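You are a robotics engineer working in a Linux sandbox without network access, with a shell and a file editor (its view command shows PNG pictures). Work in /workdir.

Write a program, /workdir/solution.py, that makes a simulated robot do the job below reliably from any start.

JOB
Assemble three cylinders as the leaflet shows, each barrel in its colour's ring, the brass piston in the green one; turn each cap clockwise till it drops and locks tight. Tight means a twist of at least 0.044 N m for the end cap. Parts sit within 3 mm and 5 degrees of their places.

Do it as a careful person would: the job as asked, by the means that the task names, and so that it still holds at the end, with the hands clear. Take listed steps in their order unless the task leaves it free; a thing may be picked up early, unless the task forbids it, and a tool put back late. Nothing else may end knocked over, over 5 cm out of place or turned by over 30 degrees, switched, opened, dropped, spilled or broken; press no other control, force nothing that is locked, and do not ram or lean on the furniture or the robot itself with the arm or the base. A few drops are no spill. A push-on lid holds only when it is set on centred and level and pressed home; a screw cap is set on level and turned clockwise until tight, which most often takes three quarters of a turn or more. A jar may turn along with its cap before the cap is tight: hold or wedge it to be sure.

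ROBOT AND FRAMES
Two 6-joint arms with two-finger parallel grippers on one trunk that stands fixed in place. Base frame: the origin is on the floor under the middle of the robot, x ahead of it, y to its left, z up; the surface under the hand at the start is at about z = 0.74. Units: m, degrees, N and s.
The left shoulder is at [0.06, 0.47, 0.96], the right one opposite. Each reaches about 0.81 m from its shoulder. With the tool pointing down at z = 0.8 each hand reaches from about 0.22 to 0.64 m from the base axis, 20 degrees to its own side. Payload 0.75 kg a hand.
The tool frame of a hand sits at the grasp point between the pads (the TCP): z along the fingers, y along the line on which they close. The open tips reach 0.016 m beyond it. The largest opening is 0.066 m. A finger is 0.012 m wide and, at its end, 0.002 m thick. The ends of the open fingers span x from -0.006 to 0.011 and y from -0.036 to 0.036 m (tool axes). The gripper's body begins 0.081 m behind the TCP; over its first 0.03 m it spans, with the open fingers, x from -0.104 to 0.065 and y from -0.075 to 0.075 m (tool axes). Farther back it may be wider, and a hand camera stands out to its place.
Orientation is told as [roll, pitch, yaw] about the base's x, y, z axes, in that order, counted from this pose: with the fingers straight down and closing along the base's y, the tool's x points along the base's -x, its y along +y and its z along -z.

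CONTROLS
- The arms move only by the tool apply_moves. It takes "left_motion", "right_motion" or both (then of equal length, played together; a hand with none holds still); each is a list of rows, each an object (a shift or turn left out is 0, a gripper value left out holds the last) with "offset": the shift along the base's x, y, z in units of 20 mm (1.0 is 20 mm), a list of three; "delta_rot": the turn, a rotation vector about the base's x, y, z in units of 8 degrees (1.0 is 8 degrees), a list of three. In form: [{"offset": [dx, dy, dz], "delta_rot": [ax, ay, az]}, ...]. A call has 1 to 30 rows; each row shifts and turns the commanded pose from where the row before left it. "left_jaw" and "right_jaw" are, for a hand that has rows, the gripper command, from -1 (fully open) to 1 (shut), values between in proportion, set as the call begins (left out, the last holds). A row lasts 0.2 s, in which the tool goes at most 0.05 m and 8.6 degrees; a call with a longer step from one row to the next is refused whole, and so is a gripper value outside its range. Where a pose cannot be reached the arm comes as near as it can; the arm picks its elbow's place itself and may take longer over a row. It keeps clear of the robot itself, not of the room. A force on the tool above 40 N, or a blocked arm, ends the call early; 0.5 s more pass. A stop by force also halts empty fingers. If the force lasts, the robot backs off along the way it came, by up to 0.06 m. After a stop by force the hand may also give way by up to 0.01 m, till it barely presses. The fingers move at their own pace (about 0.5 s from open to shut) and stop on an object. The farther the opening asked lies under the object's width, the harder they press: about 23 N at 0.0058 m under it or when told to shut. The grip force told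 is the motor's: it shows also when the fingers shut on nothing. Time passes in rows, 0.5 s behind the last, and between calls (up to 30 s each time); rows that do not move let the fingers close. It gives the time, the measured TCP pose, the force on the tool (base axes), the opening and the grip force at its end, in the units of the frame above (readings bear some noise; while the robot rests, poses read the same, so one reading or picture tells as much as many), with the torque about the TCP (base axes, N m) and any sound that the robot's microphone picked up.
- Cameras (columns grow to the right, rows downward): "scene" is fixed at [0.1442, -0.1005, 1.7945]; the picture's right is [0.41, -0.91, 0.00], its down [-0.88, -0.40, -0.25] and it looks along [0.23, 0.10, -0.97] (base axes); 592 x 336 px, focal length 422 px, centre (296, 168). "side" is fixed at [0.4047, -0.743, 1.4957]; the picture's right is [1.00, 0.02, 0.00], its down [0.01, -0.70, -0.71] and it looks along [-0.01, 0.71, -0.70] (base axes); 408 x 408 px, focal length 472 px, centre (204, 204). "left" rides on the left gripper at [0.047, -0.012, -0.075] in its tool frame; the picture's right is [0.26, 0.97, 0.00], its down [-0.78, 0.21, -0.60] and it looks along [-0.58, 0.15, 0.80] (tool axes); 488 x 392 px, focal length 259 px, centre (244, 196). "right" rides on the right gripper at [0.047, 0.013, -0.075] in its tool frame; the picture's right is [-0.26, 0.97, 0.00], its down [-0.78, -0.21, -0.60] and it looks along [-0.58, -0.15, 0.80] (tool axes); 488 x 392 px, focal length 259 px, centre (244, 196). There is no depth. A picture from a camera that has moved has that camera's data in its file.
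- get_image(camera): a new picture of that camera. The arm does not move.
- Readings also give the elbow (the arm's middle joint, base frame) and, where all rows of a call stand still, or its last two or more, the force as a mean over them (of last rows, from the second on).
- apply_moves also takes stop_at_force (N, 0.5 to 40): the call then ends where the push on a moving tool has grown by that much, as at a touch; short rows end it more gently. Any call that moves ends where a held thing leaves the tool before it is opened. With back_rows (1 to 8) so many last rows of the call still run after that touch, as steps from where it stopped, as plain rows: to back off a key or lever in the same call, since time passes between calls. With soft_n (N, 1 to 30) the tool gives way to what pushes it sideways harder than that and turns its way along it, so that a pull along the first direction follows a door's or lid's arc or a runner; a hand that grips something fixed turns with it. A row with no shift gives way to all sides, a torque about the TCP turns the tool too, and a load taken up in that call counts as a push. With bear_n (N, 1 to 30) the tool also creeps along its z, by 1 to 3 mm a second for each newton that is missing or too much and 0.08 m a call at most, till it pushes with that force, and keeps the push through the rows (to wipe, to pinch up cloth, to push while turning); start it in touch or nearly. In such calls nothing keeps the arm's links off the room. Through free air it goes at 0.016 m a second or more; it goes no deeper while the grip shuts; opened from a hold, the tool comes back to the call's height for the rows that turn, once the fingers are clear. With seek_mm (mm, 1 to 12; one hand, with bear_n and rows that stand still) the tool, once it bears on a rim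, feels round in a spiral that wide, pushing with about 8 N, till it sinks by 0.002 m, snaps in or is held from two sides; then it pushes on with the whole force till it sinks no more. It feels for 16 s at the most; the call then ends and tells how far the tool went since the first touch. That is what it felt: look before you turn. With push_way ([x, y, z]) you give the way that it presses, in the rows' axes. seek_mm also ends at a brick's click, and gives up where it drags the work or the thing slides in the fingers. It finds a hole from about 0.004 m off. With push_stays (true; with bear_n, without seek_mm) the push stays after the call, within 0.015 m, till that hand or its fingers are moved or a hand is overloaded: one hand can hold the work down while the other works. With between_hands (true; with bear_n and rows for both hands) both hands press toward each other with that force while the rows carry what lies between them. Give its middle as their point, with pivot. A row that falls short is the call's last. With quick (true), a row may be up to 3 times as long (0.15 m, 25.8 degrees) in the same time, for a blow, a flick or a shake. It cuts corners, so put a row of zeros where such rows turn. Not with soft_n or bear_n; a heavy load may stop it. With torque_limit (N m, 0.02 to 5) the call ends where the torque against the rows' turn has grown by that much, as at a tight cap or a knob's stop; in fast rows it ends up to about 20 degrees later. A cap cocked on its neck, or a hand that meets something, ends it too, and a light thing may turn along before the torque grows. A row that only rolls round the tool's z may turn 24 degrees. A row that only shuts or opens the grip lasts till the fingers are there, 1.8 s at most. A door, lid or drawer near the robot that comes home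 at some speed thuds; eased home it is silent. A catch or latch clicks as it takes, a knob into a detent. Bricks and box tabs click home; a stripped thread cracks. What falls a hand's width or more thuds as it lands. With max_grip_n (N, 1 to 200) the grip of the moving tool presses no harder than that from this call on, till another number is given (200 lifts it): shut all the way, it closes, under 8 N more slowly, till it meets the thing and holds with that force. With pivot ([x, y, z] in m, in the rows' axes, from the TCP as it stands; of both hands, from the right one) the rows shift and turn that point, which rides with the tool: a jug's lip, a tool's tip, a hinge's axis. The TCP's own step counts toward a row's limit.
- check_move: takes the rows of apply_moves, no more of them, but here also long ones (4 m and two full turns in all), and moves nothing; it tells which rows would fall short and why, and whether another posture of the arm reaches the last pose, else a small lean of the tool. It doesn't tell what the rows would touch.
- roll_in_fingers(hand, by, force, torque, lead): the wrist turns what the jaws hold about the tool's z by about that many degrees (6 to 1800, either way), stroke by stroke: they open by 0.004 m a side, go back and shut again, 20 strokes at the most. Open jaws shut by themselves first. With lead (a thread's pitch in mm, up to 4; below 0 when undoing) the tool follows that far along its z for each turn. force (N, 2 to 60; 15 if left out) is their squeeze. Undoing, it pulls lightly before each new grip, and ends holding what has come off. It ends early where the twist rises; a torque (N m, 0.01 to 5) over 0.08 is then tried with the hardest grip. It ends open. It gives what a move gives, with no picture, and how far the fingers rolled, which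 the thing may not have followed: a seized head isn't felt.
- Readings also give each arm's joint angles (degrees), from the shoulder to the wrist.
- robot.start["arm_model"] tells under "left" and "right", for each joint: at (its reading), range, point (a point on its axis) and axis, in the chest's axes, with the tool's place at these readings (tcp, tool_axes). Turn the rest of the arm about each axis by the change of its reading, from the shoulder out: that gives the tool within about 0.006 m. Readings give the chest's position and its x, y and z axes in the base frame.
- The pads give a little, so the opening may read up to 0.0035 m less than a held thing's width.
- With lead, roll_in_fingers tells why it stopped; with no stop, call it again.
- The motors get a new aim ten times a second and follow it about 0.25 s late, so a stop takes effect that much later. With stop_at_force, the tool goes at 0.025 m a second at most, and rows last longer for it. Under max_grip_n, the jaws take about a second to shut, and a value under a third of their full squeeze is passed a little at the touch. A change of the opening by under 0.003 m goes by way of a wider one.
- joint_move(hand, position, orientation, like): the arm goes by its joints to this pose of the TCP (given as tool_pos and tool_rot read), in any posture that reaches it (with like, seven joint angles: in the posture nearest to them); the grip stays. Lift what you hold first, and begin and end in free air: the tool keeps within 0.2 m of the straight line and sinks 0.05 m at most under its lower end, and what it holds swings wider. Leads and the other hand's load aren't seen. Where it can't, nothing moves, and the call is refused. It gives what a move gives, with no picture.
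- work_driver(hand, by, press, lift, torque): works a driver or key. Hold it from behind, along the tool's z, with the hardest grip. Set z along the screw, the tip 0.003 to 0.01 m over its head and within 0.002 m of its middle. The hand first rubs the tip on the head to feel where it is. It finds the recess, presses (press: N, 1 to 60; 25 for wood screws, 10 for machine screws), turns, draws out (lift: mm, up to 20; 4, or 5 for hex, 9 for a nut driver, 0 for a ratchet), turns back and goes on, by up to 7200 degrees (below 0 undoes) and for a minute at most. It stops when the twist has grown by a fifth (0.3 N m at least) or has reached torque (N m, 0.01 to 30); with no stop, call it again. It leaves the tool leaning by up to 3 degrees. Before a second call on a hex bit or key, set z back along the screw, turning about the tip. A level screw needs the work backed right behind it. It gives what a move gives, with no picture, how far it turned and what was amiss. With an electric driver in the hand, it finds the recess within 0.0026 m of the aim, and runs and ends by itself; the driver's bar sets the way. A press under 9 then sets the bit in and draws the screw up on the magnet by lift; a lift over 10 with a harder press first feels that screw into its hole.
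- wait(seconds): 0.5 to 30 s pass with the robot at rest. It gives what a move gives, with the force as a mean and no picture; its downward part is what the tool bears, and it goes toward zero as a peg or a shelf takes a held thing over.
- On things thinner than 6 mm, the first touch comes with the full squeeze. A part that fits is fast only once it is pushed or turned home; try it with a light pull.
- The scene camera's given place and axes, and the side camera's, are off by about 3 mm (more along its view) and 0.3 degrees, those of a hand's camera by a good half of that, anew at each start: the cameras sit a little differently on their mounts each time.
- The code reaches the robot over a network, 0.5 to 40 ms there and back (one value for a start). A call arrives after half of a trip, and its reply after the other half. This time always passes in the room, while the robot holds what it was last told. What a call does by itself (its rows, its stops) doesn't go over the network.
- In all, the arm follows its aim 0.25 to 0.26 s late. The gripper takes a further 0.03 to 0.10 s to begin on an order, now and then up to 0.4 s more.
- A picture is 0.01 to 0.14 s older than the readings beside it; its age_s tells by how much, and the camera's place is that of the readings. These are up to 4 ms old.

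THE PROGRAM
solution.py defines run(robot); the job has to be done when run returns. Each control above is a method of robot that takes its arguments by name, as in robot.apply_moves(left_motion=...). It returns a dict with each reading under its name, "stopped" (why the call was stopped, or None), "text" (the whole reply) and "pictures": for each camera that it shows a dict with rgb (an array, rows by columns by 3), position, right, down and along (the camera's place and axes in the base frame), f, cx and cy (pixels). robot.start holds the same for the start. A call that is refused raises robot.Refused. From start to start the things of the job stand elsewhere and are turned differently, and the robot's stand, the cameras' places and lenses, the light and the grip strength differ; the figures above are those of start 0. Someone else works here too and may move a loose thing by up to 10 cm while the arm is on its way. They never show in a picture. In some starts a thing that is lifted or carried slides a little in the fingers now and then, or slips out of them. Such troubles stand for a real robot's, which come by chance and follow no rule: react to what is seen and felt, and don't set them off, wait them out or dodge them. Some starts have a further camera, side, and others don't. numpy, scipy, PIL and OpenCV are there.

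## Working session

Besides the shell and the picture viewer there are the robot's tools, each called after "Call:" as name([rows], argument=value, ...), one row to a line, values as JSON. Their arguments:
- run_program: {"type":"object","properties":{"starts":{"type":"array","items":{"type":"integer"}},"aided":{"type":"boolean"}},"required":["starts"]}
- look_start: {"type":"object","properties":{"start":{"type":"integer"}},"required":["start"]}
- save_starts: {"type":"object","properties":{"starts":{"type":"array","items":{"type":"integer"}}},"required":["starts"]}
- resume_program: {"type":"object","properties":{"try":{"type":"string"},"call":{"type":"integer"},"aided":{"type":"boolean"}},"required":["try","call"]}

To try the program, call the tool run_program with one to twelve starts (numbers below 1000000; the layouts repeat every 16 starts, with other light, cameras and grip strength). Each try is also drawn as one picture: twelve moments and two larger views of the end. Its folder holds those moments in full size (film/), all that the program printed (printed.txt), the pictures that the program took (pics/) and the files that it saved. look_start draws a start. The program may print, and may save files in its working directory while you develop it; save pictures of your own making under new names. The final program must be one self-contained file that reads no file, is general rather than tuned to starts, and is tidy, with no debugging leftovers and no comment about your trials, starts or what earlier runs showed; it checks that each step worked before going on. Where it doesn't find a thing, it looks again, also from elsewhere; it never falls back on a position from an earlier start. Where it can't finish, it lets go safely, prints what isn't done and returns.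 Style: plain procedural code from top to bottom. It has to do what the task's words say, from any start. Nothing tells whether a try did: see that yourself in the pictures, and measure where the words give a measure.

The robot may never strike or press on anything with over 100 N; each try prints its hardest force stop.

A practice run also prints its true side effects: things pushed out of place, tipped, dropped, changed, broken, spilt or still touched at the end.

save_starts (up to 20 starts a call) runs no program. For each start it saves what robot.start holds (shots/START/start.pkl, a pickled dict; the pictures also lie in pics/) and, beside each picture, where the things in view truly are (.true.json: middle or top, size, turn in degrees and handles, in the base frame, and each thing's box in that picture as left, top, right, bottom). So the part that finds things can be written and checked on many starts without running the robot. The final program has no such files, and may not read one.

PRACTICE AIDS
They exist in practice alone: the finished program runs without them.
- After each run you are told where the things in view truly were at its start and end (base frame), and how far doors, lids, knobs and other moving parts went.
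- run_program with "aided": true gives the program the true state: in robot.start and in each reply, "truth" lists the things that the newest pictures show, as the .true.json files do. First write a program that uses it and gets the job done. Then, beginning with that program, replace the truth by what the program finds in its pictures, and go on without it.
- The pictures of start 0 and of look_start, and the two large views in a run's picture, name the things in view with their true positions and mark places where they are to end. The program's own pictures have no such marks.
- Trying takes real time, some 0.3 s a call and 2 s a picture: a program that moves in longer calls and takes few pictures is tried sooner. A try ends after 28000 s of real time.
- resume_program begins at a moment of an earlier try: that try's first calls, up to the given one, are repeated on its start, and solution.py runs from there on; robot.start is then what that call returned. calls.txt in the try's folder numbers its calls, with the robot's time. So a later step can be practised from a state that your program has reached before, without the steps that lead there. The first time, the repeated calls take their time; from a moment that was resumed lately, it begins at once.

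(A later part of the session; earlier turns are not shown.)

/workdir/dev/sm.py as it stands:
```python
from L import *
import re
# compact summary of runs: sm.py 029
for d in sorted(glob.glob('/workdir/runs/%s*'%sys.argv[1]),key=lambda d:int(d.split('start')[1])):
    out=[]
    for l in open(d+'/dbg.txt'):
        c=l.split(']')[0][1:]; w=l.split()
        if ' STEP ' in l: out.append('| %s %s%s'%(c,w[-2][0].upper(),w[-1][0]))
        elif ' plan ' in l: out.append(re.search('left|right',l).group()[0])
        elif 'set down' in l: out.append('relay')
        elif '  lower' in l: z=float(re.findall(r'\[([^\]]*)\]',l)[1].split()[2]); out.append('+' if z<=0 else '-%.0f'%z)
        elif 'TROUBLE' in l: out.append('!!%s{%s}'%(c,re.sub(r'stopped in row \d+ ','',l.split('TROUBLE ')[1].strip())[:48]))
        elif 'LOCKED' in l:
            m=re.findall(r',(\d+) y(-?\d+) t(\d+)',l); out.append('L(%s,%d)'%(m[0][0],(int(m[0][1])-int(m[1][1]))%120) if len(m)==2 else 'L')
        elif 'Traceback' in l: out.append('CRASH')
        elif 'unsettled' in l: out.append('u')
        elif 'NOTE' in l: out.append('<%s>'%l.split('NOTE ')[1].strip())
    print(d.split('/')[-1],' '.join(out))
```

Call:
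run_program(starts=[56,57,58,59,60,61,62,63,64,65,67,71], aided=true)

```text
start 56: the program ran to its end; ended at 918 s after 673 calls; force stops 0; side effects: none; picture: runs/041_start56/film.png
truly, at the start (base frame, m): wide-bore barrel middle [0.428, 0.194, 0.752], turned -62.0 degrees; large piston middle [0.569, -0.061, 0.751], turned -128.0 degrees; coil spring middle [0.371, -0.024, 0.748], turned -176.0 degrees; narrow-bore barrel middle [0.382, 0.034, 0.752], turned 59.0 degrees; small piston middle [0.589, -0.159, 0.751], turned 53.0 degrees; coil spring middle [0.501, -0.172, 0.748], turned -50.0 degrees; wide-bore barrel middle [0.409, -0.087, 0.752], turned 164.0 degrees; large piston middle [0.54, -0.162, 0.751], turned 165.0 degrees; coil spring middle [0.438, -0.326, 0.748], turned -55.0 degrees; end cap middle [0.311, -0.188, 0.764], turned -69.0 degrees; end cap middle [0.332, -0.242, 0.764], turned -34.0 degrees; end cap middle [0.352, -0.297, 0.764], turned 1.0 degrees; cap stand middle [0.332, -0.242, 0.752], turned -69.0 degrees; small parts tray middle [0.52, -0.275, 0.744], turned -90.0 degrees; black lead middle [0.378, -0.525, 0.743]; black plug middle [0.505, -0.501, 0.746], turned -90.0 degrees
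truly, at the end (base frame, m): wide-bore barrel middle [0.47, 0.05, 0.766], turned -100.0 degrees; large piston middle [0.469, 0.051, 0.767], turned 110.0 degrees; coil spring middle [0.471, 0.05, 0.769], turned 63.0 degrees; narrow-bore barrel middle [0.47, -0.03, 0.766], turned -77.0 degrees; small piston middle [0.471, -0.03, 0.767], turned -73.0 degrees; coil spring middle [0.47, -0.111, 0.769], turned -172.0 degrees; wide-bore barrel middle [0.47, -0.111, 0.766], turned 1.0 degrees; large piston middle [0.47, -0.11, 0.767], turned 39.0 degrees; coil spring middle [0.47, -0.03, 0.769], turned -40.0 degrees; end cap middle [0.47, 0.05, 0.779], turned -98.0 degrees; end cap middle [0.47, -0.111, 0.779], turned 119.0 degrees; end cap middle [0.47, -0.03, 0.779], turned -78.0 degrees; red tape gun middle [0.459, 0.469, 0.769], turned 10.0 degrees; black lead middle [0.378, -0.525, 0.743]; black plug middle [0.505, -0.501, 0.746], turned -90.0 degrees; black plug middle [0.505, -0.549, 0.746], turned -90.0 degrees
truly, parts that move: brown carton right wall turns from 90 (shut) to 0 (open) degrees: 2 at the start, 2 to 2 on the way, 2 at the end; brown carton right bottom flap turns from 90 (shut) to 0 (open) degrees: -0 at the start, -0 to -0 on the way, -0 at the end
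calls 673 real 521 cpu 54

start 57: the program ran to its end; ended at 986 s after 779 calls; force stops 0; side effects: none; picture: runs/041_start57/film.png
truly, at the start (base frame, m): wide-bore barrel middle [0.598, 0.338, 0.752], turned -121.0 degrees; large piston middle [0.293, -0.039, 0.751], turned -56.0 degrees; coil spring middle [0.392, -0.13, 0.748], turned 160.0 degrees; narrow-bore barrel middle [0.36, -0.017, 0.752], turned -38.0 degrees; small piston middle [0.566, -0.073, 0.751], turned -62.0 degrees; coil spring middle [0.54, -0.029, 0.748], turned -175.0 degrees; wide-bore barrel middle [0.381, 0.094, 0.752], turned -7.0 degrees; large piston middle [0.449, -0.17, 0.754], turned -148.0 degrees; coil spring middle [0.59, -0.147, 0.748], turned 107.0 degrees; end cap middle [0.364, -0.19, 0.764], turned -114.0 degrees; end cap middle [0.341, -0.243, 0.764], turned -79.0 degrees; end cap middle [0.318, -0.297, 0.764], turned -44.0 degrees; cap stand middle [0.341, -0.243, 0.752], turned -114.0 degrees; small parts tray middle [0.52, -0.275, 0.744], turned -90.0 degrees; red tape gun middle [0.459, 0.469, 0.769], turned 10.0 degrees
truly, at the end (base frame, m): wide-bore barrel middle [0.47, 0.051, 0.766], turned 89.0 degrees; large piston middle [0.47, 0.05, 0.767], turned -158.0 degrees; coil spring middle [0.47, 0.05, 0.769], turned 170.0 degrees; narrow-bore barrel middle [0.47, -0.031, 0.766], turned -120.0 degrees; small piston middle [0.47, -0.031, 0.767], turned -110.0 degrees; coil spring middle [0.469, -0.109, 0.769], turned 52.0 degrees; wide-bore barrel middle [0.47, -0.11, 0.766], turned -156.0 degrees; large piston middle [0.47, -0.11, 0.767], turned 71.0 degrees; coil spring middle [0.47, -0.03, 0.769], turned 58.0 degrees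; end cap middle [0.47, 0.051, 0.779], turned -162.0 degrees; end cap middle [0.47, -0.11, 0.779], turned 81.0 degrees; end cap middle [0.47, -0.031, 0.779], turned 1.0 degrees; red tape gun middle [0.459, 0.469, 0.769], turned 10.0 degrees; black lead middle [0.378, -0.525, 0.743]; black plug middle [0.505, -0.501, 0.746], turned -90.0 degrees; black plug middle [0.505, -0.549, 0.746], turned -90.0 degrees
truly, parts that move: brown carton right bottom flap turns from 90 (shut) to 0 (open) degrees: -0 at the start, -0 to -0 on the way, -0 at the end; brown carton back bottom flap turns from 90 (shut) to 0 (open) degrees: 0 at the start, 0 to 0 on the way, 0 at the end
calls 779 real 553 cpu 57

start 58: the program ran to its end; ended at 915 s after 671 calls; force stops 0; side effects: none; picture: runs/041_start58/film.png
truly, at the start (base frame, m): wide-bore barrel middle [0.537, 0.06, 0.752], turned 130.0 degrees; large piston middle [0.415, -0.14, 0.751], turned 113.0 degrees; coil spring middle [0.589, -0.24, 0.748], turned 28.0 degrees; narrow-bore barrel middle [0.372, 0.158, 0.752], turned -30.0 degrees; small piston middle [0.327, -0.111, 0.751], turned -144.0 degrees; coil spring middle [0.691, -0.235, 0.748], turned 41.0 degrees; wide-bore barrel middle [0.316, -0.06, 0.752], turned -8.0 degrees; large piston middle [0.517, -0.163, 0.751], turned -164.0 degrees; coil spring middle [0.545, -0.082, 0.748], turned 59.0 degrees; end cap middle [0.364, -0.197, 0.764], turned -110.0 degrees; end cap middle [0.344, -0.251, 0.764], turned -75.0 degrees; end cap middle [0.324, -0.306, 0.764], turned -40.0 degrees; cap stand middle [0.344, -0.251, 0.752], turned -110.0 degrees; small parts tray middle [0.52, -0.275, 0.744], turned -90.0 degrees
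truly, at the end (base frame, m): wide-bore barrel middle [0.47, 0.05, 0.766], turned -5.0 degrees; large piston middle [0.47, -0.109, 0.767], turned -29.0 degrees; coil spring middle [0.47, -0.11, 0.769], turned -91.0 degrees; narrow-bore barrel middle [0.47, -0.031, 0.766], turned 53.0 degrees; small piston middle [0.47, -0.031, 0.767], turned 160.0 degrees; coil spring middle [0.47, -0.03, 0.769], turned -58.0 degrees; wide-bore barrel middle [0.47, -0.11, 0.766], turned -79.0 degrees; large piston middle [0.47, 0.051, 0.767], turned 101.0 degrees; end cap middle [0.47, 0.05, 0.779], turned -5.0 degrees; end cap middle [0.47, -0.11, 0.779], turned 158.0 degrees; end cap middle [0.47, -0.031, 0.779], turned -34.0 degrees; red tape gun middle [0.459, 0.469, 0.769], turned 10.0 degrees; black lead middle [0.378, -0.525, 0.743]; black plug middle [0.505, -0.501, 0.746], turned -90.0 degrees; cap stand middle [0.343, -0.252, 0.752], turned -110.0 degrees; black plug middle [0.505, -0.549, 0.746], turned -90.0 degrees
truly, parts that move: brown carton right wall turns from 90 (shut) to 0 (open) degrees: 2 at the start, 2 to 2 on the way, 2 at the end; brown carton right bottom flap turns from 90 (shut) to 0 (open) degrees: -0 at the start, -0 to -0 on the way, -0 at the end; brown carton back bottom flap turns from 90 (shut) to 0 (open) degrees: 0 at the start, 0 to 0 on the way, 0 at the end; brown carton back wall turns from 90 (shut) to 0 (open) degrees: 178 at the start, 178 to 178 on the way, 178 at the end
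calls 671 real 536 cpu 52

start 59: the program ran to its end; ended at 1103 s after 788 calls; force stops 0; side effects: none; picture: runs/041_start59/film.png
truly, at the start (base frame, m): wide-bore barrel middle [0.601, 0.026, 0.752], turned -43.0 degrees; large piston middle [0.364, 0.081, 0.751], turned -100.0 degrees; coil spring middle [0.479, -0.068, 0.748], turned -14.0 degrees; narrow-bore barrel middle [0.433, 0.115, 0.752], turned 66.0 degrees; small piston middle [0.68, -0.235, 0.751], turned 164.0 degrees; coil spring middle [0.584, 0.095, 0.748], turned -136.0 degrees; wide-bore barrel middle [0.598, 0.235, 0.752], turned -15.0 degrees; large piston middle [0.408, -0.043, 0.751], turned -13.0 degrees; coil spring middle [0.597, -0.042, 0.748], turned -123.0 degrees; end cap middle [0.426, -0.104, 0.764], turned -91.0 degrees; end cap middle [0.424, -0.162, 0.764], turned -56.0 degrees; end cap middle [0.423, -0.22, 0.764], turned -21.0 degrees; cap stand middle [0.424, -0.162, 0.752], turned -91.0 degrees; small parts tray middle [0.57, -0.175, 0.744], turned -90.0 degrees; black lead middle [0.428, -0.425, 0.743]; red tape gun middle [0.509, 0.569, 0.769], turned 10.0 degrees
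truly, at the end (base frame, m): wide-bore barrel middle [0.52, 0.151, 0.766], turned -107.0 degrees; large piston middle [0.519, 0.151, 0.767], turned 171.0 degrees; coil spring middle [0.518, 0.15, 0.769], turned -125.0 degrees; narrow-bore barrel middle [0.52, 0.07, 0.766], turned 19.0 degrees; small piston middle [0.52, 0.069, 0.767], turned 75.0 degrees; coil spring middle [0.521, -0.01, 0.769], turned 126.0 degrees; wide-bore barrel middle [0.52, -0.01, 0.766], turned -138.0 degrees; large piston middle [0.52, -0.01, 0.767], turned -90.0 degrees; coil spring middle [0.521, 0.07, 0.769], turned 172.0 degrees; end cap middle [0.52, 0.151, 0.779], turned 140.0 degrees; end cap middle [0.52, 0.07, 0.779], turned -98.0 degrees; end cap middle [0.52, -0.01, 0.779], turned -11.0 degrees; black lead middle [0.428, -0.425, 0.743]; blue lead middle [0.429, -0.575, 0.743]; black plug middle [0.555, -0.449, 0.746], turned -90.0 degrees; red tape gun middle [0.509, 0.569, 0.769], turned 10.0 degrees
calls 788 real 613 cpu 66

start 60: the program ran to its end; ended at 961 s after 721 calls; force stops 0; side effects: none; picture: runs/041_start60/film.png
truly, at the start (base frame, m): wide-bore barrel middle [0.269, 0.268, 0.752], turned 118.0 degrees; large piston middle [0.25, -0.283, 0.751], turned -1.0 degrees; coil spring middle [0.326, -0.095, 0.748], turned -52.0 degrees; narrow-bore barrel middle [0.285, 0.101, 0.752], turned 163.0 degrees; small piston middle [0.544, -0.081, 0.751], turned -173.0 degrees; wide-bore barrel middle [0.512, -0.026, 0.752], turned 76.0 degrees; large piston middle [0.498, -0.14, 0.751], turned -143.0 degrees; coil spring middle [0.319, -0.138, 0.748], turned -176.0 degrees; end cap middle [0.334, -0.205, 0.764], turned -84.0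 degrees; end cap middle [0.34, -0.262, 0.764], turned -49.0 degrees; end cap middle [0.346, -0.32, 0.764], turned -14.0 degrees; cap stand middle [0.34, -0.262, 0.752], turned -84.0 degrees; small parts tray middle [0.47, -0.275, 0.744], turned -90.0 degrees; red tape gun middle [0.409, 0.469, 0.769], turned 10.0 degrees
truly, at the end (base frame, m): wide-bore barrel middle [0.42, 0.05, 0.766], turned 65.0 degrees; large piston middle [0.421, 0.05, 0.767], turned 127.0 degrees; narrow-bore barrel middle [0.42, -0.03, 0.766], turned 170.0 degrees; small piston middle [0.42, -0.03, 0.767], turned 69.0 degrees; wide-bore barrel middle [0.42, -0.11, 0.766], turned -34.0 degrees; large piston middle [0.42, -0.11, 0.767], turned 100.0 degrees; coil spring middle [0.421, 0.05, 0.769], turned -63.0 degrees; end cap middle [0.42, 0.05, 0.779], turned -178.0 degrees; end cap middle [0.42, -0.11, 0.779], turned -159.0 degrees; end cap middle [0.42, -0.03, 0.779], turned 52.0 degrees; red tape gun middle [0.409, 0.469, 0.769], turned 10.0 degrees; black lead middle [0.328, -0.525, 0.743]; black plug middle [0.455, -0.501, 0.746], turned -90.0 degrees; black plug middle [0.455, -0.549, 0.746], turned -90.0 degrees; cap stand middle [0.34, -0.263, 0.752], turned -83.0 degrees; small parts tray middle [0.47, -0.275, 0.744], turned -90.0 degrees
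truly, parts that move: brown carton back wall turns from 90 (shut) to 0 (open) degrees: 178 at the start, 178 to 178 on the way, 178 at the end; brown carton back bottom flap turns from 90 (shut) to 0 (open) degrees: 0 at the start, 0 to 0 on the way, 0 at the end; brown carton right wall turns from 90 (shut) to 0 (open) degrees: 2 at the start, 2 to 2 on the way, 2 at the end; brown carton right top flap turns from 90 (shut) to 0 (open) degrees: -0 at the start, -0 to -0 on the way, -0 at the end
calls 721 real 547 cpu 55

start 61: the program ran to its end; ended at 889 s after 667 calls; force stops 0; side effects: none; picture: runs/041_start61/film.png
truly, at the start (base frame, m): wide-bore barrel middle [0.36, 0.049, 0.752], turned 174.0 degrees; large piston middle [0.419, -0.089, 0.751], turned -153.0 degrees; coil spring middle [0.334, -0.228, 0.748], turned 120.0 degrees; narrow-bore barrel middle [0.556, 0.323, 0.752], turned 10.0 degrees; small piston middle [0.573, -0.009, 0.751], turned 113.0 degrees; coil spring middle [0.698, -0.236, 0.748], turned 75.0 degrees; wide-bore barrel middle [0.332, -0.114, 0.752], turned -168.0 degrees; large piston middle [0.545, -0.055, 0.751], turned 132.0 degrees; coil spring middle [0.607, -0.07, 0.748], turned -156.0 degrees; end cap middle [0.4, -0.221, 0.764], turned -93.0 degrees; end cap middle [0.398, -0.279, 0.764], turned -58.0 degrees; end cap middle [0.395, -0.337, 0.764], turned -23.0 degrees; cap stand middle [0.398, -0.279, 0.752], turned -93.0 degrees; small parts tray middle [0.52, -0.275, 0.744], turned -90.0 degrees
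truly, at the end (base frame, m): wide-bore barrel middle [0.47, 0.051, 0.766], turned 95.0 degrees; large piston middle [0.469, -0.111, 0.767], turned 65.0 degrees; coil spring middle [0.469, 0.052, 0.769], turned 147.0 degrees; narrow-bore barrel middle [0.469, -0.03, 0.766], turned -31.0 degrees; small piston middle [0.469, -0.03, 0.767], turned 12.0 degrees; coil spring middle [0.47, -0.031, 0.769], turned 25.0 degrees; wide-bore barrel middle [0.47, -0.11, 0.766], turned 118.0 degrees; large piston middle [0.47, 0.051, 0.767], turned -5.0 degrees; coil spring middle [0.468, -0.111, 0.769], turned 88.0 degrees; end cap middle [0.47, -0.11, 0.779], turned 119.0 degrees; end cap middle [0.469, -0.03, 0.779], turned -31.0 degrees; end cap middle [0.47, 0.051, 0.779], turned -22.0 degrees; red tape gun middle [0.459, 0.469, 0.769], turned 10.0 degrees; black lead middle [0.378, -0.525, 0.743]; black plug middle [0.505, -0.501, 0.746], turned -90.0 degrees; cap stand middle [0.398, -0.279, 0.752], turned -93.0 degrees
truly, parts that move: brown carton right bottom flap turns from 90 (shut) to 0 (open) degrees: -0 at the start, -0 to -0 on the way, -0 at the end; brown carton right wall turns from 90 (shut) to 0 (open) degrees: 2 at the start, 2 to 2 on the way, 2 at the end
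calls 667 real 510 cpu 51

start 62: the program ran to its end; ended at 963 s after 674 calls; force stops 0; side effects: none; picture: runs/041_start62/film.png
truly, at the start (base frame, m): wide-bore barrel middle [0.477, 0.202, 0.752], turned 64.0 degrees; large piston middle [0.28, 0.051, 0.751], turned 146.0 degrees; coil spring middle [0.303, -0.291, 0.748], turned 162.0 degrees; narrow-bore barrel middle [0.491, 0.126, 0.752], turned -34.0 degrees; small piston middle [0.604, -0.254, 0.751], turned -156.0 degrees; coil spring middle [0.284, -0.002, 0.748], turned -43.0 degrees; wide-bore barrel middle [0.345, 0.023, 0.752], turned 33.0 degrees; large piston middle [0.471, -0.067, 0.751], turned 82.0 degrees; end cap middle [0.362, -0.127, 0.764], turned -121.0 degrees; end cap middle [0.332, -0.177, 0.764], turned -86.0 degrees; end cap middle [0.303, -0.227, 0.764], turned -51.0 degrees; cap stand middle [0.332, -0.177, 0.752], turned -121.0 degrees; small parts tray middle [0.47, -0.225, 0.744], turned -90.0 degrees; leaflet middle [0.667, -0.011, 0.873], turned -94.0 degrees
truly, at the end (base frame, m): wide-bore barrel middle [0.421, 0.1, 0.766], turned -95.0 degrees; large piston middle [0.42, 0.099, 0.767], turned 28.0 degrees; coil spring middle [0.42, 0.021, 0.769], turned 145.0 degrees; narrow-bore barrel middle [0.42, 0.02, 0.766], turned -177.0 degrees; small piston middle [0.42, 0.021, 0.767], turned 104.0 degrees; coil spring middle [0.419, 0.1, 0.769], turned -175.0 degrees; wide-bore barrel middle [0.42, -0.06, 0.766], turned -109.0 degrees; large piston middle [0.42, -0.06, 0.767], turned -36.0 degrees; coil spring middle [0.421, -0.06, 0.769], turned -104.0 degrees; end cap middle [0.421, 0.1, 0.779], turned 148.0 degrees; end cap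 middle [0.42, 0.02, 0.779], turned -54.0 degrees; end cap middle [0.42, -0.06, 0.779], turned 133.0 degrees; red tape gun middle [0.409, 0.519, 0.769], turned 10.0 degrees; black lead middle [0.328, -0.475, 0.743]; black plug middle [0.455, -0.451, 0.746], turned -90.0 degrees; black plug middle [0.455, -0.499, 0.746], turned -90.0 degrees
truly, parts that move: brown carton right top flap turns from 90 (shut) to 0 (open) degrees: -0 at the start, -0 to -0 on the way, -0 at the end; brown carton right wall turns from 90 (shut) to 0 (open) degrees: 2 at the start, 2 to 2 on the way, 2 at the end
calls 674 real 548 cpu 59

start 63: the program ran to its end; ended at 932 s after 689 calls; force stops 0; side effects: none; picture: runs/041_start63/film.png
truly, at the start (base frame, m): wide-bore barrel middle [0.571, 0.069, 0.752], turned -6.0 degrees; large piston middle [0.38, -0.105, 0.751], turned 11.0 degrees; coil spring middle [0.571, -0.153, 0.748], turned -126.0 degrees; narrow-bore barrel middle [0.41, -0.166, 0.752], turned -135.0 degrees; small piston middle [0.612, -0.396, 0.751], turned -16.0 degrees; coil spring middle [0.352, -0.037, 0.748], turned 47.0 degrees; wide-bore barrel middle [0.416, 0.126, 0.752], turned 161.0 degrees; large piston middle [0.394, 0.027, 0.751], turned -177.0 degrees; coil spring middle [0.286, -0.142, 0.748], turned 44.0 degrees; end cap middle [0.403, -0.28, 0.764], turned -88.0 degrees; end cap middle [0.405, -0.338, 0.764], turned -53.0 degrees; end cap middle [0.407, -0.396, 0.764], turned -18.0 degrees; cap stand middle [0.405, -0.338, 0.752], turned -88.0 degrees; small parts tray middle [0.52, -0.325, 0.744], turned -90.0 degrees; leaflet middle [0.765, -0.118, 0.873], turned -83.0 degrees
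truly, at the end (base frame, m): wide-bore barrel middle [0.47, 0.0, 0.766], turned -145.0 degrees; large piston middle [0.47, 0.0, 0.767], turned 141.0 degrees; coil spring middle [0.47, -0.079, 0.769], turned 112.0 degrees; narrow-bore barrel middle [0.47, -0.08, 0.766], turned 19.0 degrees; small piston middle [0.47, -0.08, 0.767], turned -115.0 degrees; coil spring middle [0.471, -0.159, 0.769], turned -95.0 degrees; wide-bore barrel middle [0.47, -0.16, 0.766], turned 97.0 degrees; large piston middle [0.47, -0.159, 0.767], turned 27.0 degrees; coil spring middle [0.47, 0.0, 0.769], turned 155.0 degrees; end cap middle [0.47, 0.0, 0.779], turned -27.0 degrees; end cap middle [0.47, -0.16, 0.779], turned 98.0 degrees; end cap middle [0.47, -0.08, 0.779], turned 143.0 degrees; red tape gun middle [0.459, 0.419, 0.769], turned 10.0 degrees; cap stand middle [0.403, -0.339, 0.752], turned -88.0 degrees; black lead middle [0.378, -0.575, 0.743]; black plug middle [0.505, -0.551, 0.746], turned -90.0 degrees
truly, parts that move: brown carton right bottom flap turns from 90 (shut) to 0 (open) degrees: -0 at the start, -0 to -0 on the way, -0 at the end; brown carton right wall turns from 90 (shut) to 0 (open) degrees: 2 at the start, 2 to 2 on the way, 2 at the end; brown carton back bottom flap turns from 90 (shut) to 0 (open) degrees: 0 at the start, 0 to 0 on the way, 0 at the end
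calls 689 real 536 cpu 53

start 64: the program ran to its end; ended at 881 s after 666 calls; force stops 0; side effects: none; picture: runs/041_start64/film.png
truly, at the start (base frame, m): wide-bore barrel middle [0.414, 0.263, 0.752], turned 66.0 degrees; large piston middle [0.331, -0.089, 0.751], turned -131.0 degrees; coil spring middle [0.522, -0.215, 0.748], turned 28.0 degrees; narrow-bore barrel middle [0.373, 0.155, 0.752], turned 6.0 degrees; small piston middle [0.389, -0.115, 0.751], turned -68.0 degrees; coil spring middle [0.65, -0.359, 0.748], turned 99.0 degrees; wide-bore barrel middle [0.388, 0.06, 0.752], turned 67.0 degrees; large piston middle [0.544, -0.128, 0.751], turned 85.0 degrees; coil spring middle [0.563, -0.186, 0.748], turned -47.0 degrees; end cap middle [0.398, -0.223, 0.764], turned -102.0 degrees; end cap middle [0.386, -0.28, 0.764], turned -67.0 degrees; end cap middle [0.374, -0.337, 0.764], turned -32.0 degrees; cap stand middle [0.386, -0.28, 0.752], turned -102.0 degrees; small parts tray middle [0.52, -0.325, 0.744], turned -90.0 degrees; leaflet middle [0.735, -0.088, 0.873], turned -92.0 degrees
truly, at the end (base frame, m): wide-bore barrel middle [0.47, 0.0, 0.766], turned 144.0 degrees; large piston middle [0.469, 0.0, 0.767], turned 51.0 degrees; coil spring middle [0.471, -0.08, 0.769], turned -101.0 degrees; narrow-bore barrel middle [0.47, -0.08, 0.766], turned -11.0 degrees; small piston middle [0.471, -0.08, 0.767], turned 103.0 degrees; wide-bore barrel middle [0.47, -0.16, 0.766], turned -83.0 degrees; large piston middle [0.47, -0.16, 0.767], turned -37.0 degrees; coil spring middle [0.47, -0.001, 0.769], turned -68.0 degrees; end cap middle [0.47, 0.0, 0.779], turned 24.0 degrees; end cap middle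 [0.47, -0.08, 0.779], turned -138.0 degrees; end cap middle [0.47, -0.16, 0.779], turned 161.0 degrees; red tape gun middle [0.459, 0.419, 0.769], turned 10.0 degrees; black lead middle [0.378, -0.575, 0.743]; cap stand middle [0.385, -0.28, 0.752], turned -102.0 degrees; black plug middle [0.505, -0.551, 0.746], turned -90.0 degrees; small parts tray middle [0.52, -0.325, 0.744], turned -90.0 degrees
truly, parts that move: brown carton right bottom flap turns from 90 (shut) to 0 (open) degrees: -0 at the start, -0 to -0 on the way, -0 at the end; brown carton back bottom flap turns from 90 (shut) to 0 (open) degrees: 0 at the start, 0 to 0 on the way, 0 at the end; brown carton right wall turns from 90 (shut) to 0 (open) degrees: 2 at the start, 2 to 2 on the way, 2 at the end; brown carton back wall turns from 90 (shut) to 0 (open) degrees: 178 at the start, 178 to 178 on the way, 178 at the end; brown carton back top flap turns from 90 (shut) to 0 (open) degrees: 0 at the start, 0 to 0 on the way, 0 at the end
calls 666 real 526 cpu 52

start 65: the program ran to its end; ended at 1036 s after 769 calls; force stops 0; side effects: none; picture: runs/041_start65/film.png
truly, at the start (base frame, m): wide-bore barrel middle [0.451, -0.089, 0.752], turned -165.0 degrees; large piston middle [0.382, -0.148, 0.751], turned 88.0 degrees; coil spring middle [0.585, 0.034, 0.748], turned -6.0 degrees; narrow-bore barrel middle [0.381, 0.039, 0.752], turned -120.0 degrees; small piston middle [0.734, -0.235, 0.751], turned 76.0 degrees; coil spring middle [0.5, -0.217, 0.75], turned -150.0 degrees; wide-bore barrel middle [0.42, 0.206, 0.752], turned 21.0 degrees; large piston middle [0.439, 0.032, 0.751], turned 10.0 degrees; coil spring middle [0.363, -0.275,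 0.748], turned -123.0 degrees; end cap middle [0.433, -0.232, 0.764], turned -91.0 degrees; end cap middle [0.432, -0.29, 0.764], turned -56.0 degrees; end cap middle [0.432, -0.348, 0.764], turned -21.0 degrees; cap stand middle [0.432, -0.29, 0.752], turned -91.0 degrees; small parts tray middle [0.57, -0.325, 0.744], turned -90.0 degrees; leaflet middle [0.75, 0.006, 0.873], turned -89.0 degrees
truly, at the end (base frame, m): wide-bore barrel middle [0.52, 0.0, 0.766], turned 142.0 degrees; large piston middle [0.52, -0.159, 0.767], turned -103.0 degrees; narrow-bore barrel middle [0.52, -0.08, 0.766], turned 90.0 degrees; wide-bore barrel middle [0.52, -0.16, 0.766], turned 98.0 degrees; large piston middle [0.519, 0.0, 0.767], turned -98.0 degrees; end cap middle [0.52, 0.0, 0.779], turned -95.0 degrees; end cap middle [0.52, -0.08, 0.779], turned -30.0 degrees; end cap middle [0.52, -0.16, 0.779], turned -140.0 degrees; red tape gun middle [0.509, 0.419, 0.769], turned 10.0 degrees; black lead middle [0.428, -0.575, 0.743]; cap stand middle [0.432, -0.29, 0.752], turned -91.0 degrees; black plug middle [0.555, -0.551, 0.746], turned -90.0 degrees; small parts tray middle [0.57, -0.325, 0.744], turned -90.0 degrees; black plug middle [0.555, -0.599, 0.746], turned -90.0 degrees; brown carton back wall middle [0.495, 0.685, 0.751], turned to 178.0 degrees (shut 90.0, open 0.0); blue lead middle [0.429, -0.725, 0.743]
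truly, parts that move: brown carton right bottom flap turns from 90 (shut) to 0 (open) degrees: -0 at the start, -0 to -0 on the way, -0 at the end; brown carton back bottom flap turns from 90 (shut) to 0 (open) degrees: 0 at the start, 0 to 0 on the way, 0 at the end; brown carton right wall turns from 90 (shut) to 0 (open) degrees: 2 at the start, 2 to 2 on the way, 2 at the end; brown carton back wall turns from 90 (shut) to 0 (open) degrees: 178 at the start, 178 to 178 on the way, 178 at the end; brown carton back top flap turns from 90 (shut) to 0 (open) degrees: 0 at the start, 0 to 0 on the way, 0 at the end
calls 769 real 574 cpu 58

start 67: the program ran to its end; ended at 948 s after 701 calls; force stops 0; side effects: none; picture: runs/041_start67/film.png
truly, at the start (base frame, m): wide-bore barrel middle [0.271, 0.23, 0.752], turned -122.0 degrees; large piston middle [0.285, -0.163, 0.751], turned 89.0 degrees; narrow-bore barrel middle [0.358, 0.161, 0.752], turned -130.0 degrees; small piston middle [0.653, -0.324, 0.751], turned -165.0 degrees; coil spring middle [0.469, -0.134, 0.748], turned 21.0 degrees; wide-bore barrel middle [0.512, -0.033, 0.752], turned 161.0 degrees; large piston middle [0.234, -0.198, 0.751], turned 130.0 degrees; coil spring middle [0.504, -0.228, 0.748], turned 5.0 degrees; end cap middle [0.315, -0.223, 0.764], turned -76.0 degrees; end cap middle [0.329, -0.279, 0.764], turned -41.0 degrees; end cap middle [0.342, -0.335, 0.764], turned -6.0 degrees; cap stand middle [0.329, -0.279, 0.752], turned -76.0 degrees; red tape gun middle [0.409, 0.419, 0.769], turned 10.0 degrees; small parts tray middle [0.47, -0.325, 0.744], turned -90.0 degrees; leaflet middle [0.706, -0.033, 0.873], turned -92.0 degrees
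truly, at the end (base frame, m): wide-bore barrel middle [0.42, -0.001, 0.766], turned 7.0 degrees; large piston middle [0.42, 0.0, 0.767], turned 48.0 degrees; coil spring middle [0.42, -0.08, 0.769], turned 82.0 degrees; narrow-bore barrel middle [0.42, -0.08, 0.766], turned -82.0 degrees; small piston middle [0.42, -0.08, 0.767], turned 75.0 degrees; coil spring middle [0.421, -0.159, 0.769], turned -115.0 degrees; wide-bore barrel middle [0.42, -0.159, 0.766], turned -6.0 degrees; large piston middle [0.42, -0.159, 0.767], turned 13.0 degrees; end cap middle [0.42, -0.08, 0.779], turned 158.0 degrees; end cap middle [0.42, -0.001, 0.779], turned 6.0 degrees; end cap middle [0.42, -0.159, 0.779], turned -124.0 degrees; red tape gun middle [0.409, 0.419, 0.769], turned 10.0 degrees; black plug middle [0.455, -0.551, 0.746], turned -90.0 degrees; black lead middle [0.328, -0.575, 0.743]; cap stand middle [0.328, -0.279, 0.752], turned -77.0 degrees; small parts tray middle [0.47, -0.325, 0.744], turned -90.0 degrees
truly, parts that move: brown carton right wall turns from 90 (shut) to 0 (open) degrees: 2 at the start, 2 to 2 on the way, 2 at the end; brown carton back wall turns from 90 (shut) to 0 (open) degrees: 178 at the start, 178 to 178 on the way, 178 at the end; brown carton right bottom flap turns from 90 (shut) to 0 (open) degrees: -0 at the start, -0 to -0 on the way, -0 at the end; brown carton back bottom flap turns from 90 (shut) to 0 (open) degrees: 0 at the start, 0 to 0 on the way, 0 at the end; brown carton back top flap turns from 90 (shut) to 0 (open) degrees: 0 at the start, 0 to 0 on the way, 0 at the end
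calls 701 real 545 cpu 56

start 71: the program ran to its end; ended at 965 s after 718 calls; force stops 0; side effects: none; picture: runs/041_start71/film.png
truly, at the start (base frame, m): wide-bore barrel middle [0.445, 0.066, 0.752], turned 87.0 degrees; large piston middle [0.194, -0.32, 0.751], turned -65.0 degrees; narrow-bore barrel middle [0.305, -0.033, 0.752], turned 53.0 degrees; small piston middle [0.42, -0.236, 0.751], turned 70.0 degrees; coil spring middle [0.473, -0.068, 0.748], turned -165.0 degrees; wide-bore barrel middle [0.306, 0.093, 0.752], turned 38.0 degrees; large piston middle [0.26, -0.227, 0.751], turned -28.0 degrees; coil spring middle [0.558, -0.381, 0.748], turned 85.0 degrees; end cap middle [0.271, -0.33, 0.764], turned -93.0 degrees; end cap middle [0.268, -0.388, 0.764], turned -58.0 degrees; end cap middle [0.265, -0.446, 0.764], turned -23.0 degrees; small parts tray middle [0.42, -0.375, 0.744], turned -90.0 degrees; cap stand middle [0.268, -0.388, 0.752], turned -93.0 degrees; leaflet middle [0.649, -0.101, 0.873], turned -107.0 degrees; red tape gun middle [0.359, 0.369, 0.769], turned 10.0 degrees; black plug middle [0.405, -0.601, 0.746], turned -90.0 degrees
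truly, at the end (base frame, m): wide-bore barrel middle [0.37, -0.05, 0.766], turned -63.0 degrees; large piston middle [0.369, -0.21, 0.767], turned -156.0 degrees; narrow-bore barrel middle [0.37, -0.13, 0.766], turned -83.0 degrees; wide-bore barrel middle [0.37, -0.21, 0.766], turned -93.0 degrees; large piston middle [0.37, -0.05, 0.767], turned -107.0 degrees; end cap middle [0.37, -0.13, 0.779], turned 156.0 degrees; end cap middle [0.37, -0.21, 0.779], turned 148.0 degrees; end cap middle [0.37, -0.05, 0.779], turned -57.0 degrees; red tape gun middle [0.359, 0.369, 0.769], turned 10.0 degrees; small parts tray middle [0.42, -0.375, 0.744], turned -90.0 degrees; cap stand middle [0.268, -0.388, 0.752], turned -92.0 degrees; black plug middle [0.405, -0.601, 0.746], turned -90.0 degrees; brown carton back wall middle [0.345, 0.635, 0.751], turned to 178.0 degrees (shut 90.0, open 0.0); brown carton back top flap middle [0.431, 0.635, 0.751], turned to 0.0 degrees (shut 90.0, open 0.0); black lead middle [0.278, -0.625, 0.743]; black plug middle [0.405, -0.649, 0.746], turned -90.0 degrees
truly, parts that move: brown carton back wall turns from 90 (shut) to 0 (open) degrees: 178 at the start, 178 to 178 on the way, 178 at the end; brown carton back top flap turns from 90 (shut) to 0 (open) degrees: 0 at the start, 0 to 0 on the way, 0 at the end; brown carton right wall turns from 90 (shut) to 0 (open) degrees: 2 at the start, 2 to 2 on the way, 2 at the end; brown carton right top flap turns from 90 (shut) to 0 (open) degrees: -0 at the start, -0 to -0 on the way, -0 at the end; brown carton back bottom flap turns from 90 (shut) to 0 (open) degrees: 0 at the start, 0 to 0 on the way, 0 at the end
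calls 718 real 579 cpu 59
```

```bash
cd /workdir && cp -r lib lib_041; cd dev && python3 sm.py 041 | sed -E 's/\| [0-9]+ [BPS][ygw] [lr] (u )?\+ (u )?//g' | cut -c1-900
```

```text
041_start56 | 380 Cy r + L(779,2) | 468 Cg r -2 <n39> L(779,119) | 565 Cw r -2 <n39> <n38> L(779,118)
041_start57 | 71 Bg r !!75{the green barrel is not where it was} | 243 Pw r -4 -4 -4 + | 492 Cy r + L(779,109) | 590 Cg r -2 L(779,1) | 669 Cw r -2 u <n39> L(779,117)
041_start58 | 384 Cy r -2 <n39> L(779,0) | 480 Cg r -2 L(779,33) | 567 Cw r u -1 <n39> L(779,117)
041_start59 | 285 Sy l !!289{the spring is not where it was} | 292 Sy l !!294{the spring is not where it was} | 297 Sy r relay -5 | 364 Sg r relay -5 | 484 Cy l -1 L(779,7) | 571 Cg r -2 <n39> L(779,3) | 667 Cw r -2 <n39> L(779,7)
041_start60 | 247 Pw r -9 + | 418 Cy r -2 <n40> <n39> L(779,117) | 531 Cg r -3 L(779,2) | 617 Cw r -4 u <n39> L(779,115)
041_start61 | 72 Bg l !!74{the green barrel is not where it was} | 401 Cy r -1 L(779,3) | 493 Cg r -1 L(779,0) | 587 Cw r -1 L(779,1)
041_start62 | 40 By l !!42{the yellow barrel is not where it was} | 379 Cy l -2 <n39> <n39> L(779,3) | 487 Cg r -2 u <n39> L(779,3) | 594 Cw r -3 L(779,2)
041_start63 | 237 Pw r -8 + | 412 Cy r -2 L(779,118) | 499 Cg r -3 <n40> L(779,4) | 598 Cw r -2 <n39> L(779,1)
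041_start64 | 403 Cy r -2 L(779,0) | 490 Cg r -1 L(779,113) | 575 Cw r -1 L(779,4)
041_start65 | 113 Bw l relay -9 | 234 Pg r relay -7 | 434 Sw l relay -9 | 498 Cy r -1 L(779,3) | 587 Cg r -1 L(779,0) | 681 Cw r -2 L(779,2)
041_start67 | 416 Cy r -2 <n39> L(779,119) | 515 Cg r -1 L(779,0) | 602 Cw r -2 <n39> L(779,2)
041_start71 | 152 Py r -9 -8 -8 + | 370 Sg r !!372{the spring is not where it was} | 451 Cy r -2 <n39> L(779,6) | 553 Cg r -2 L(779,119) | 631 Cw r -1 L(779,1)
```

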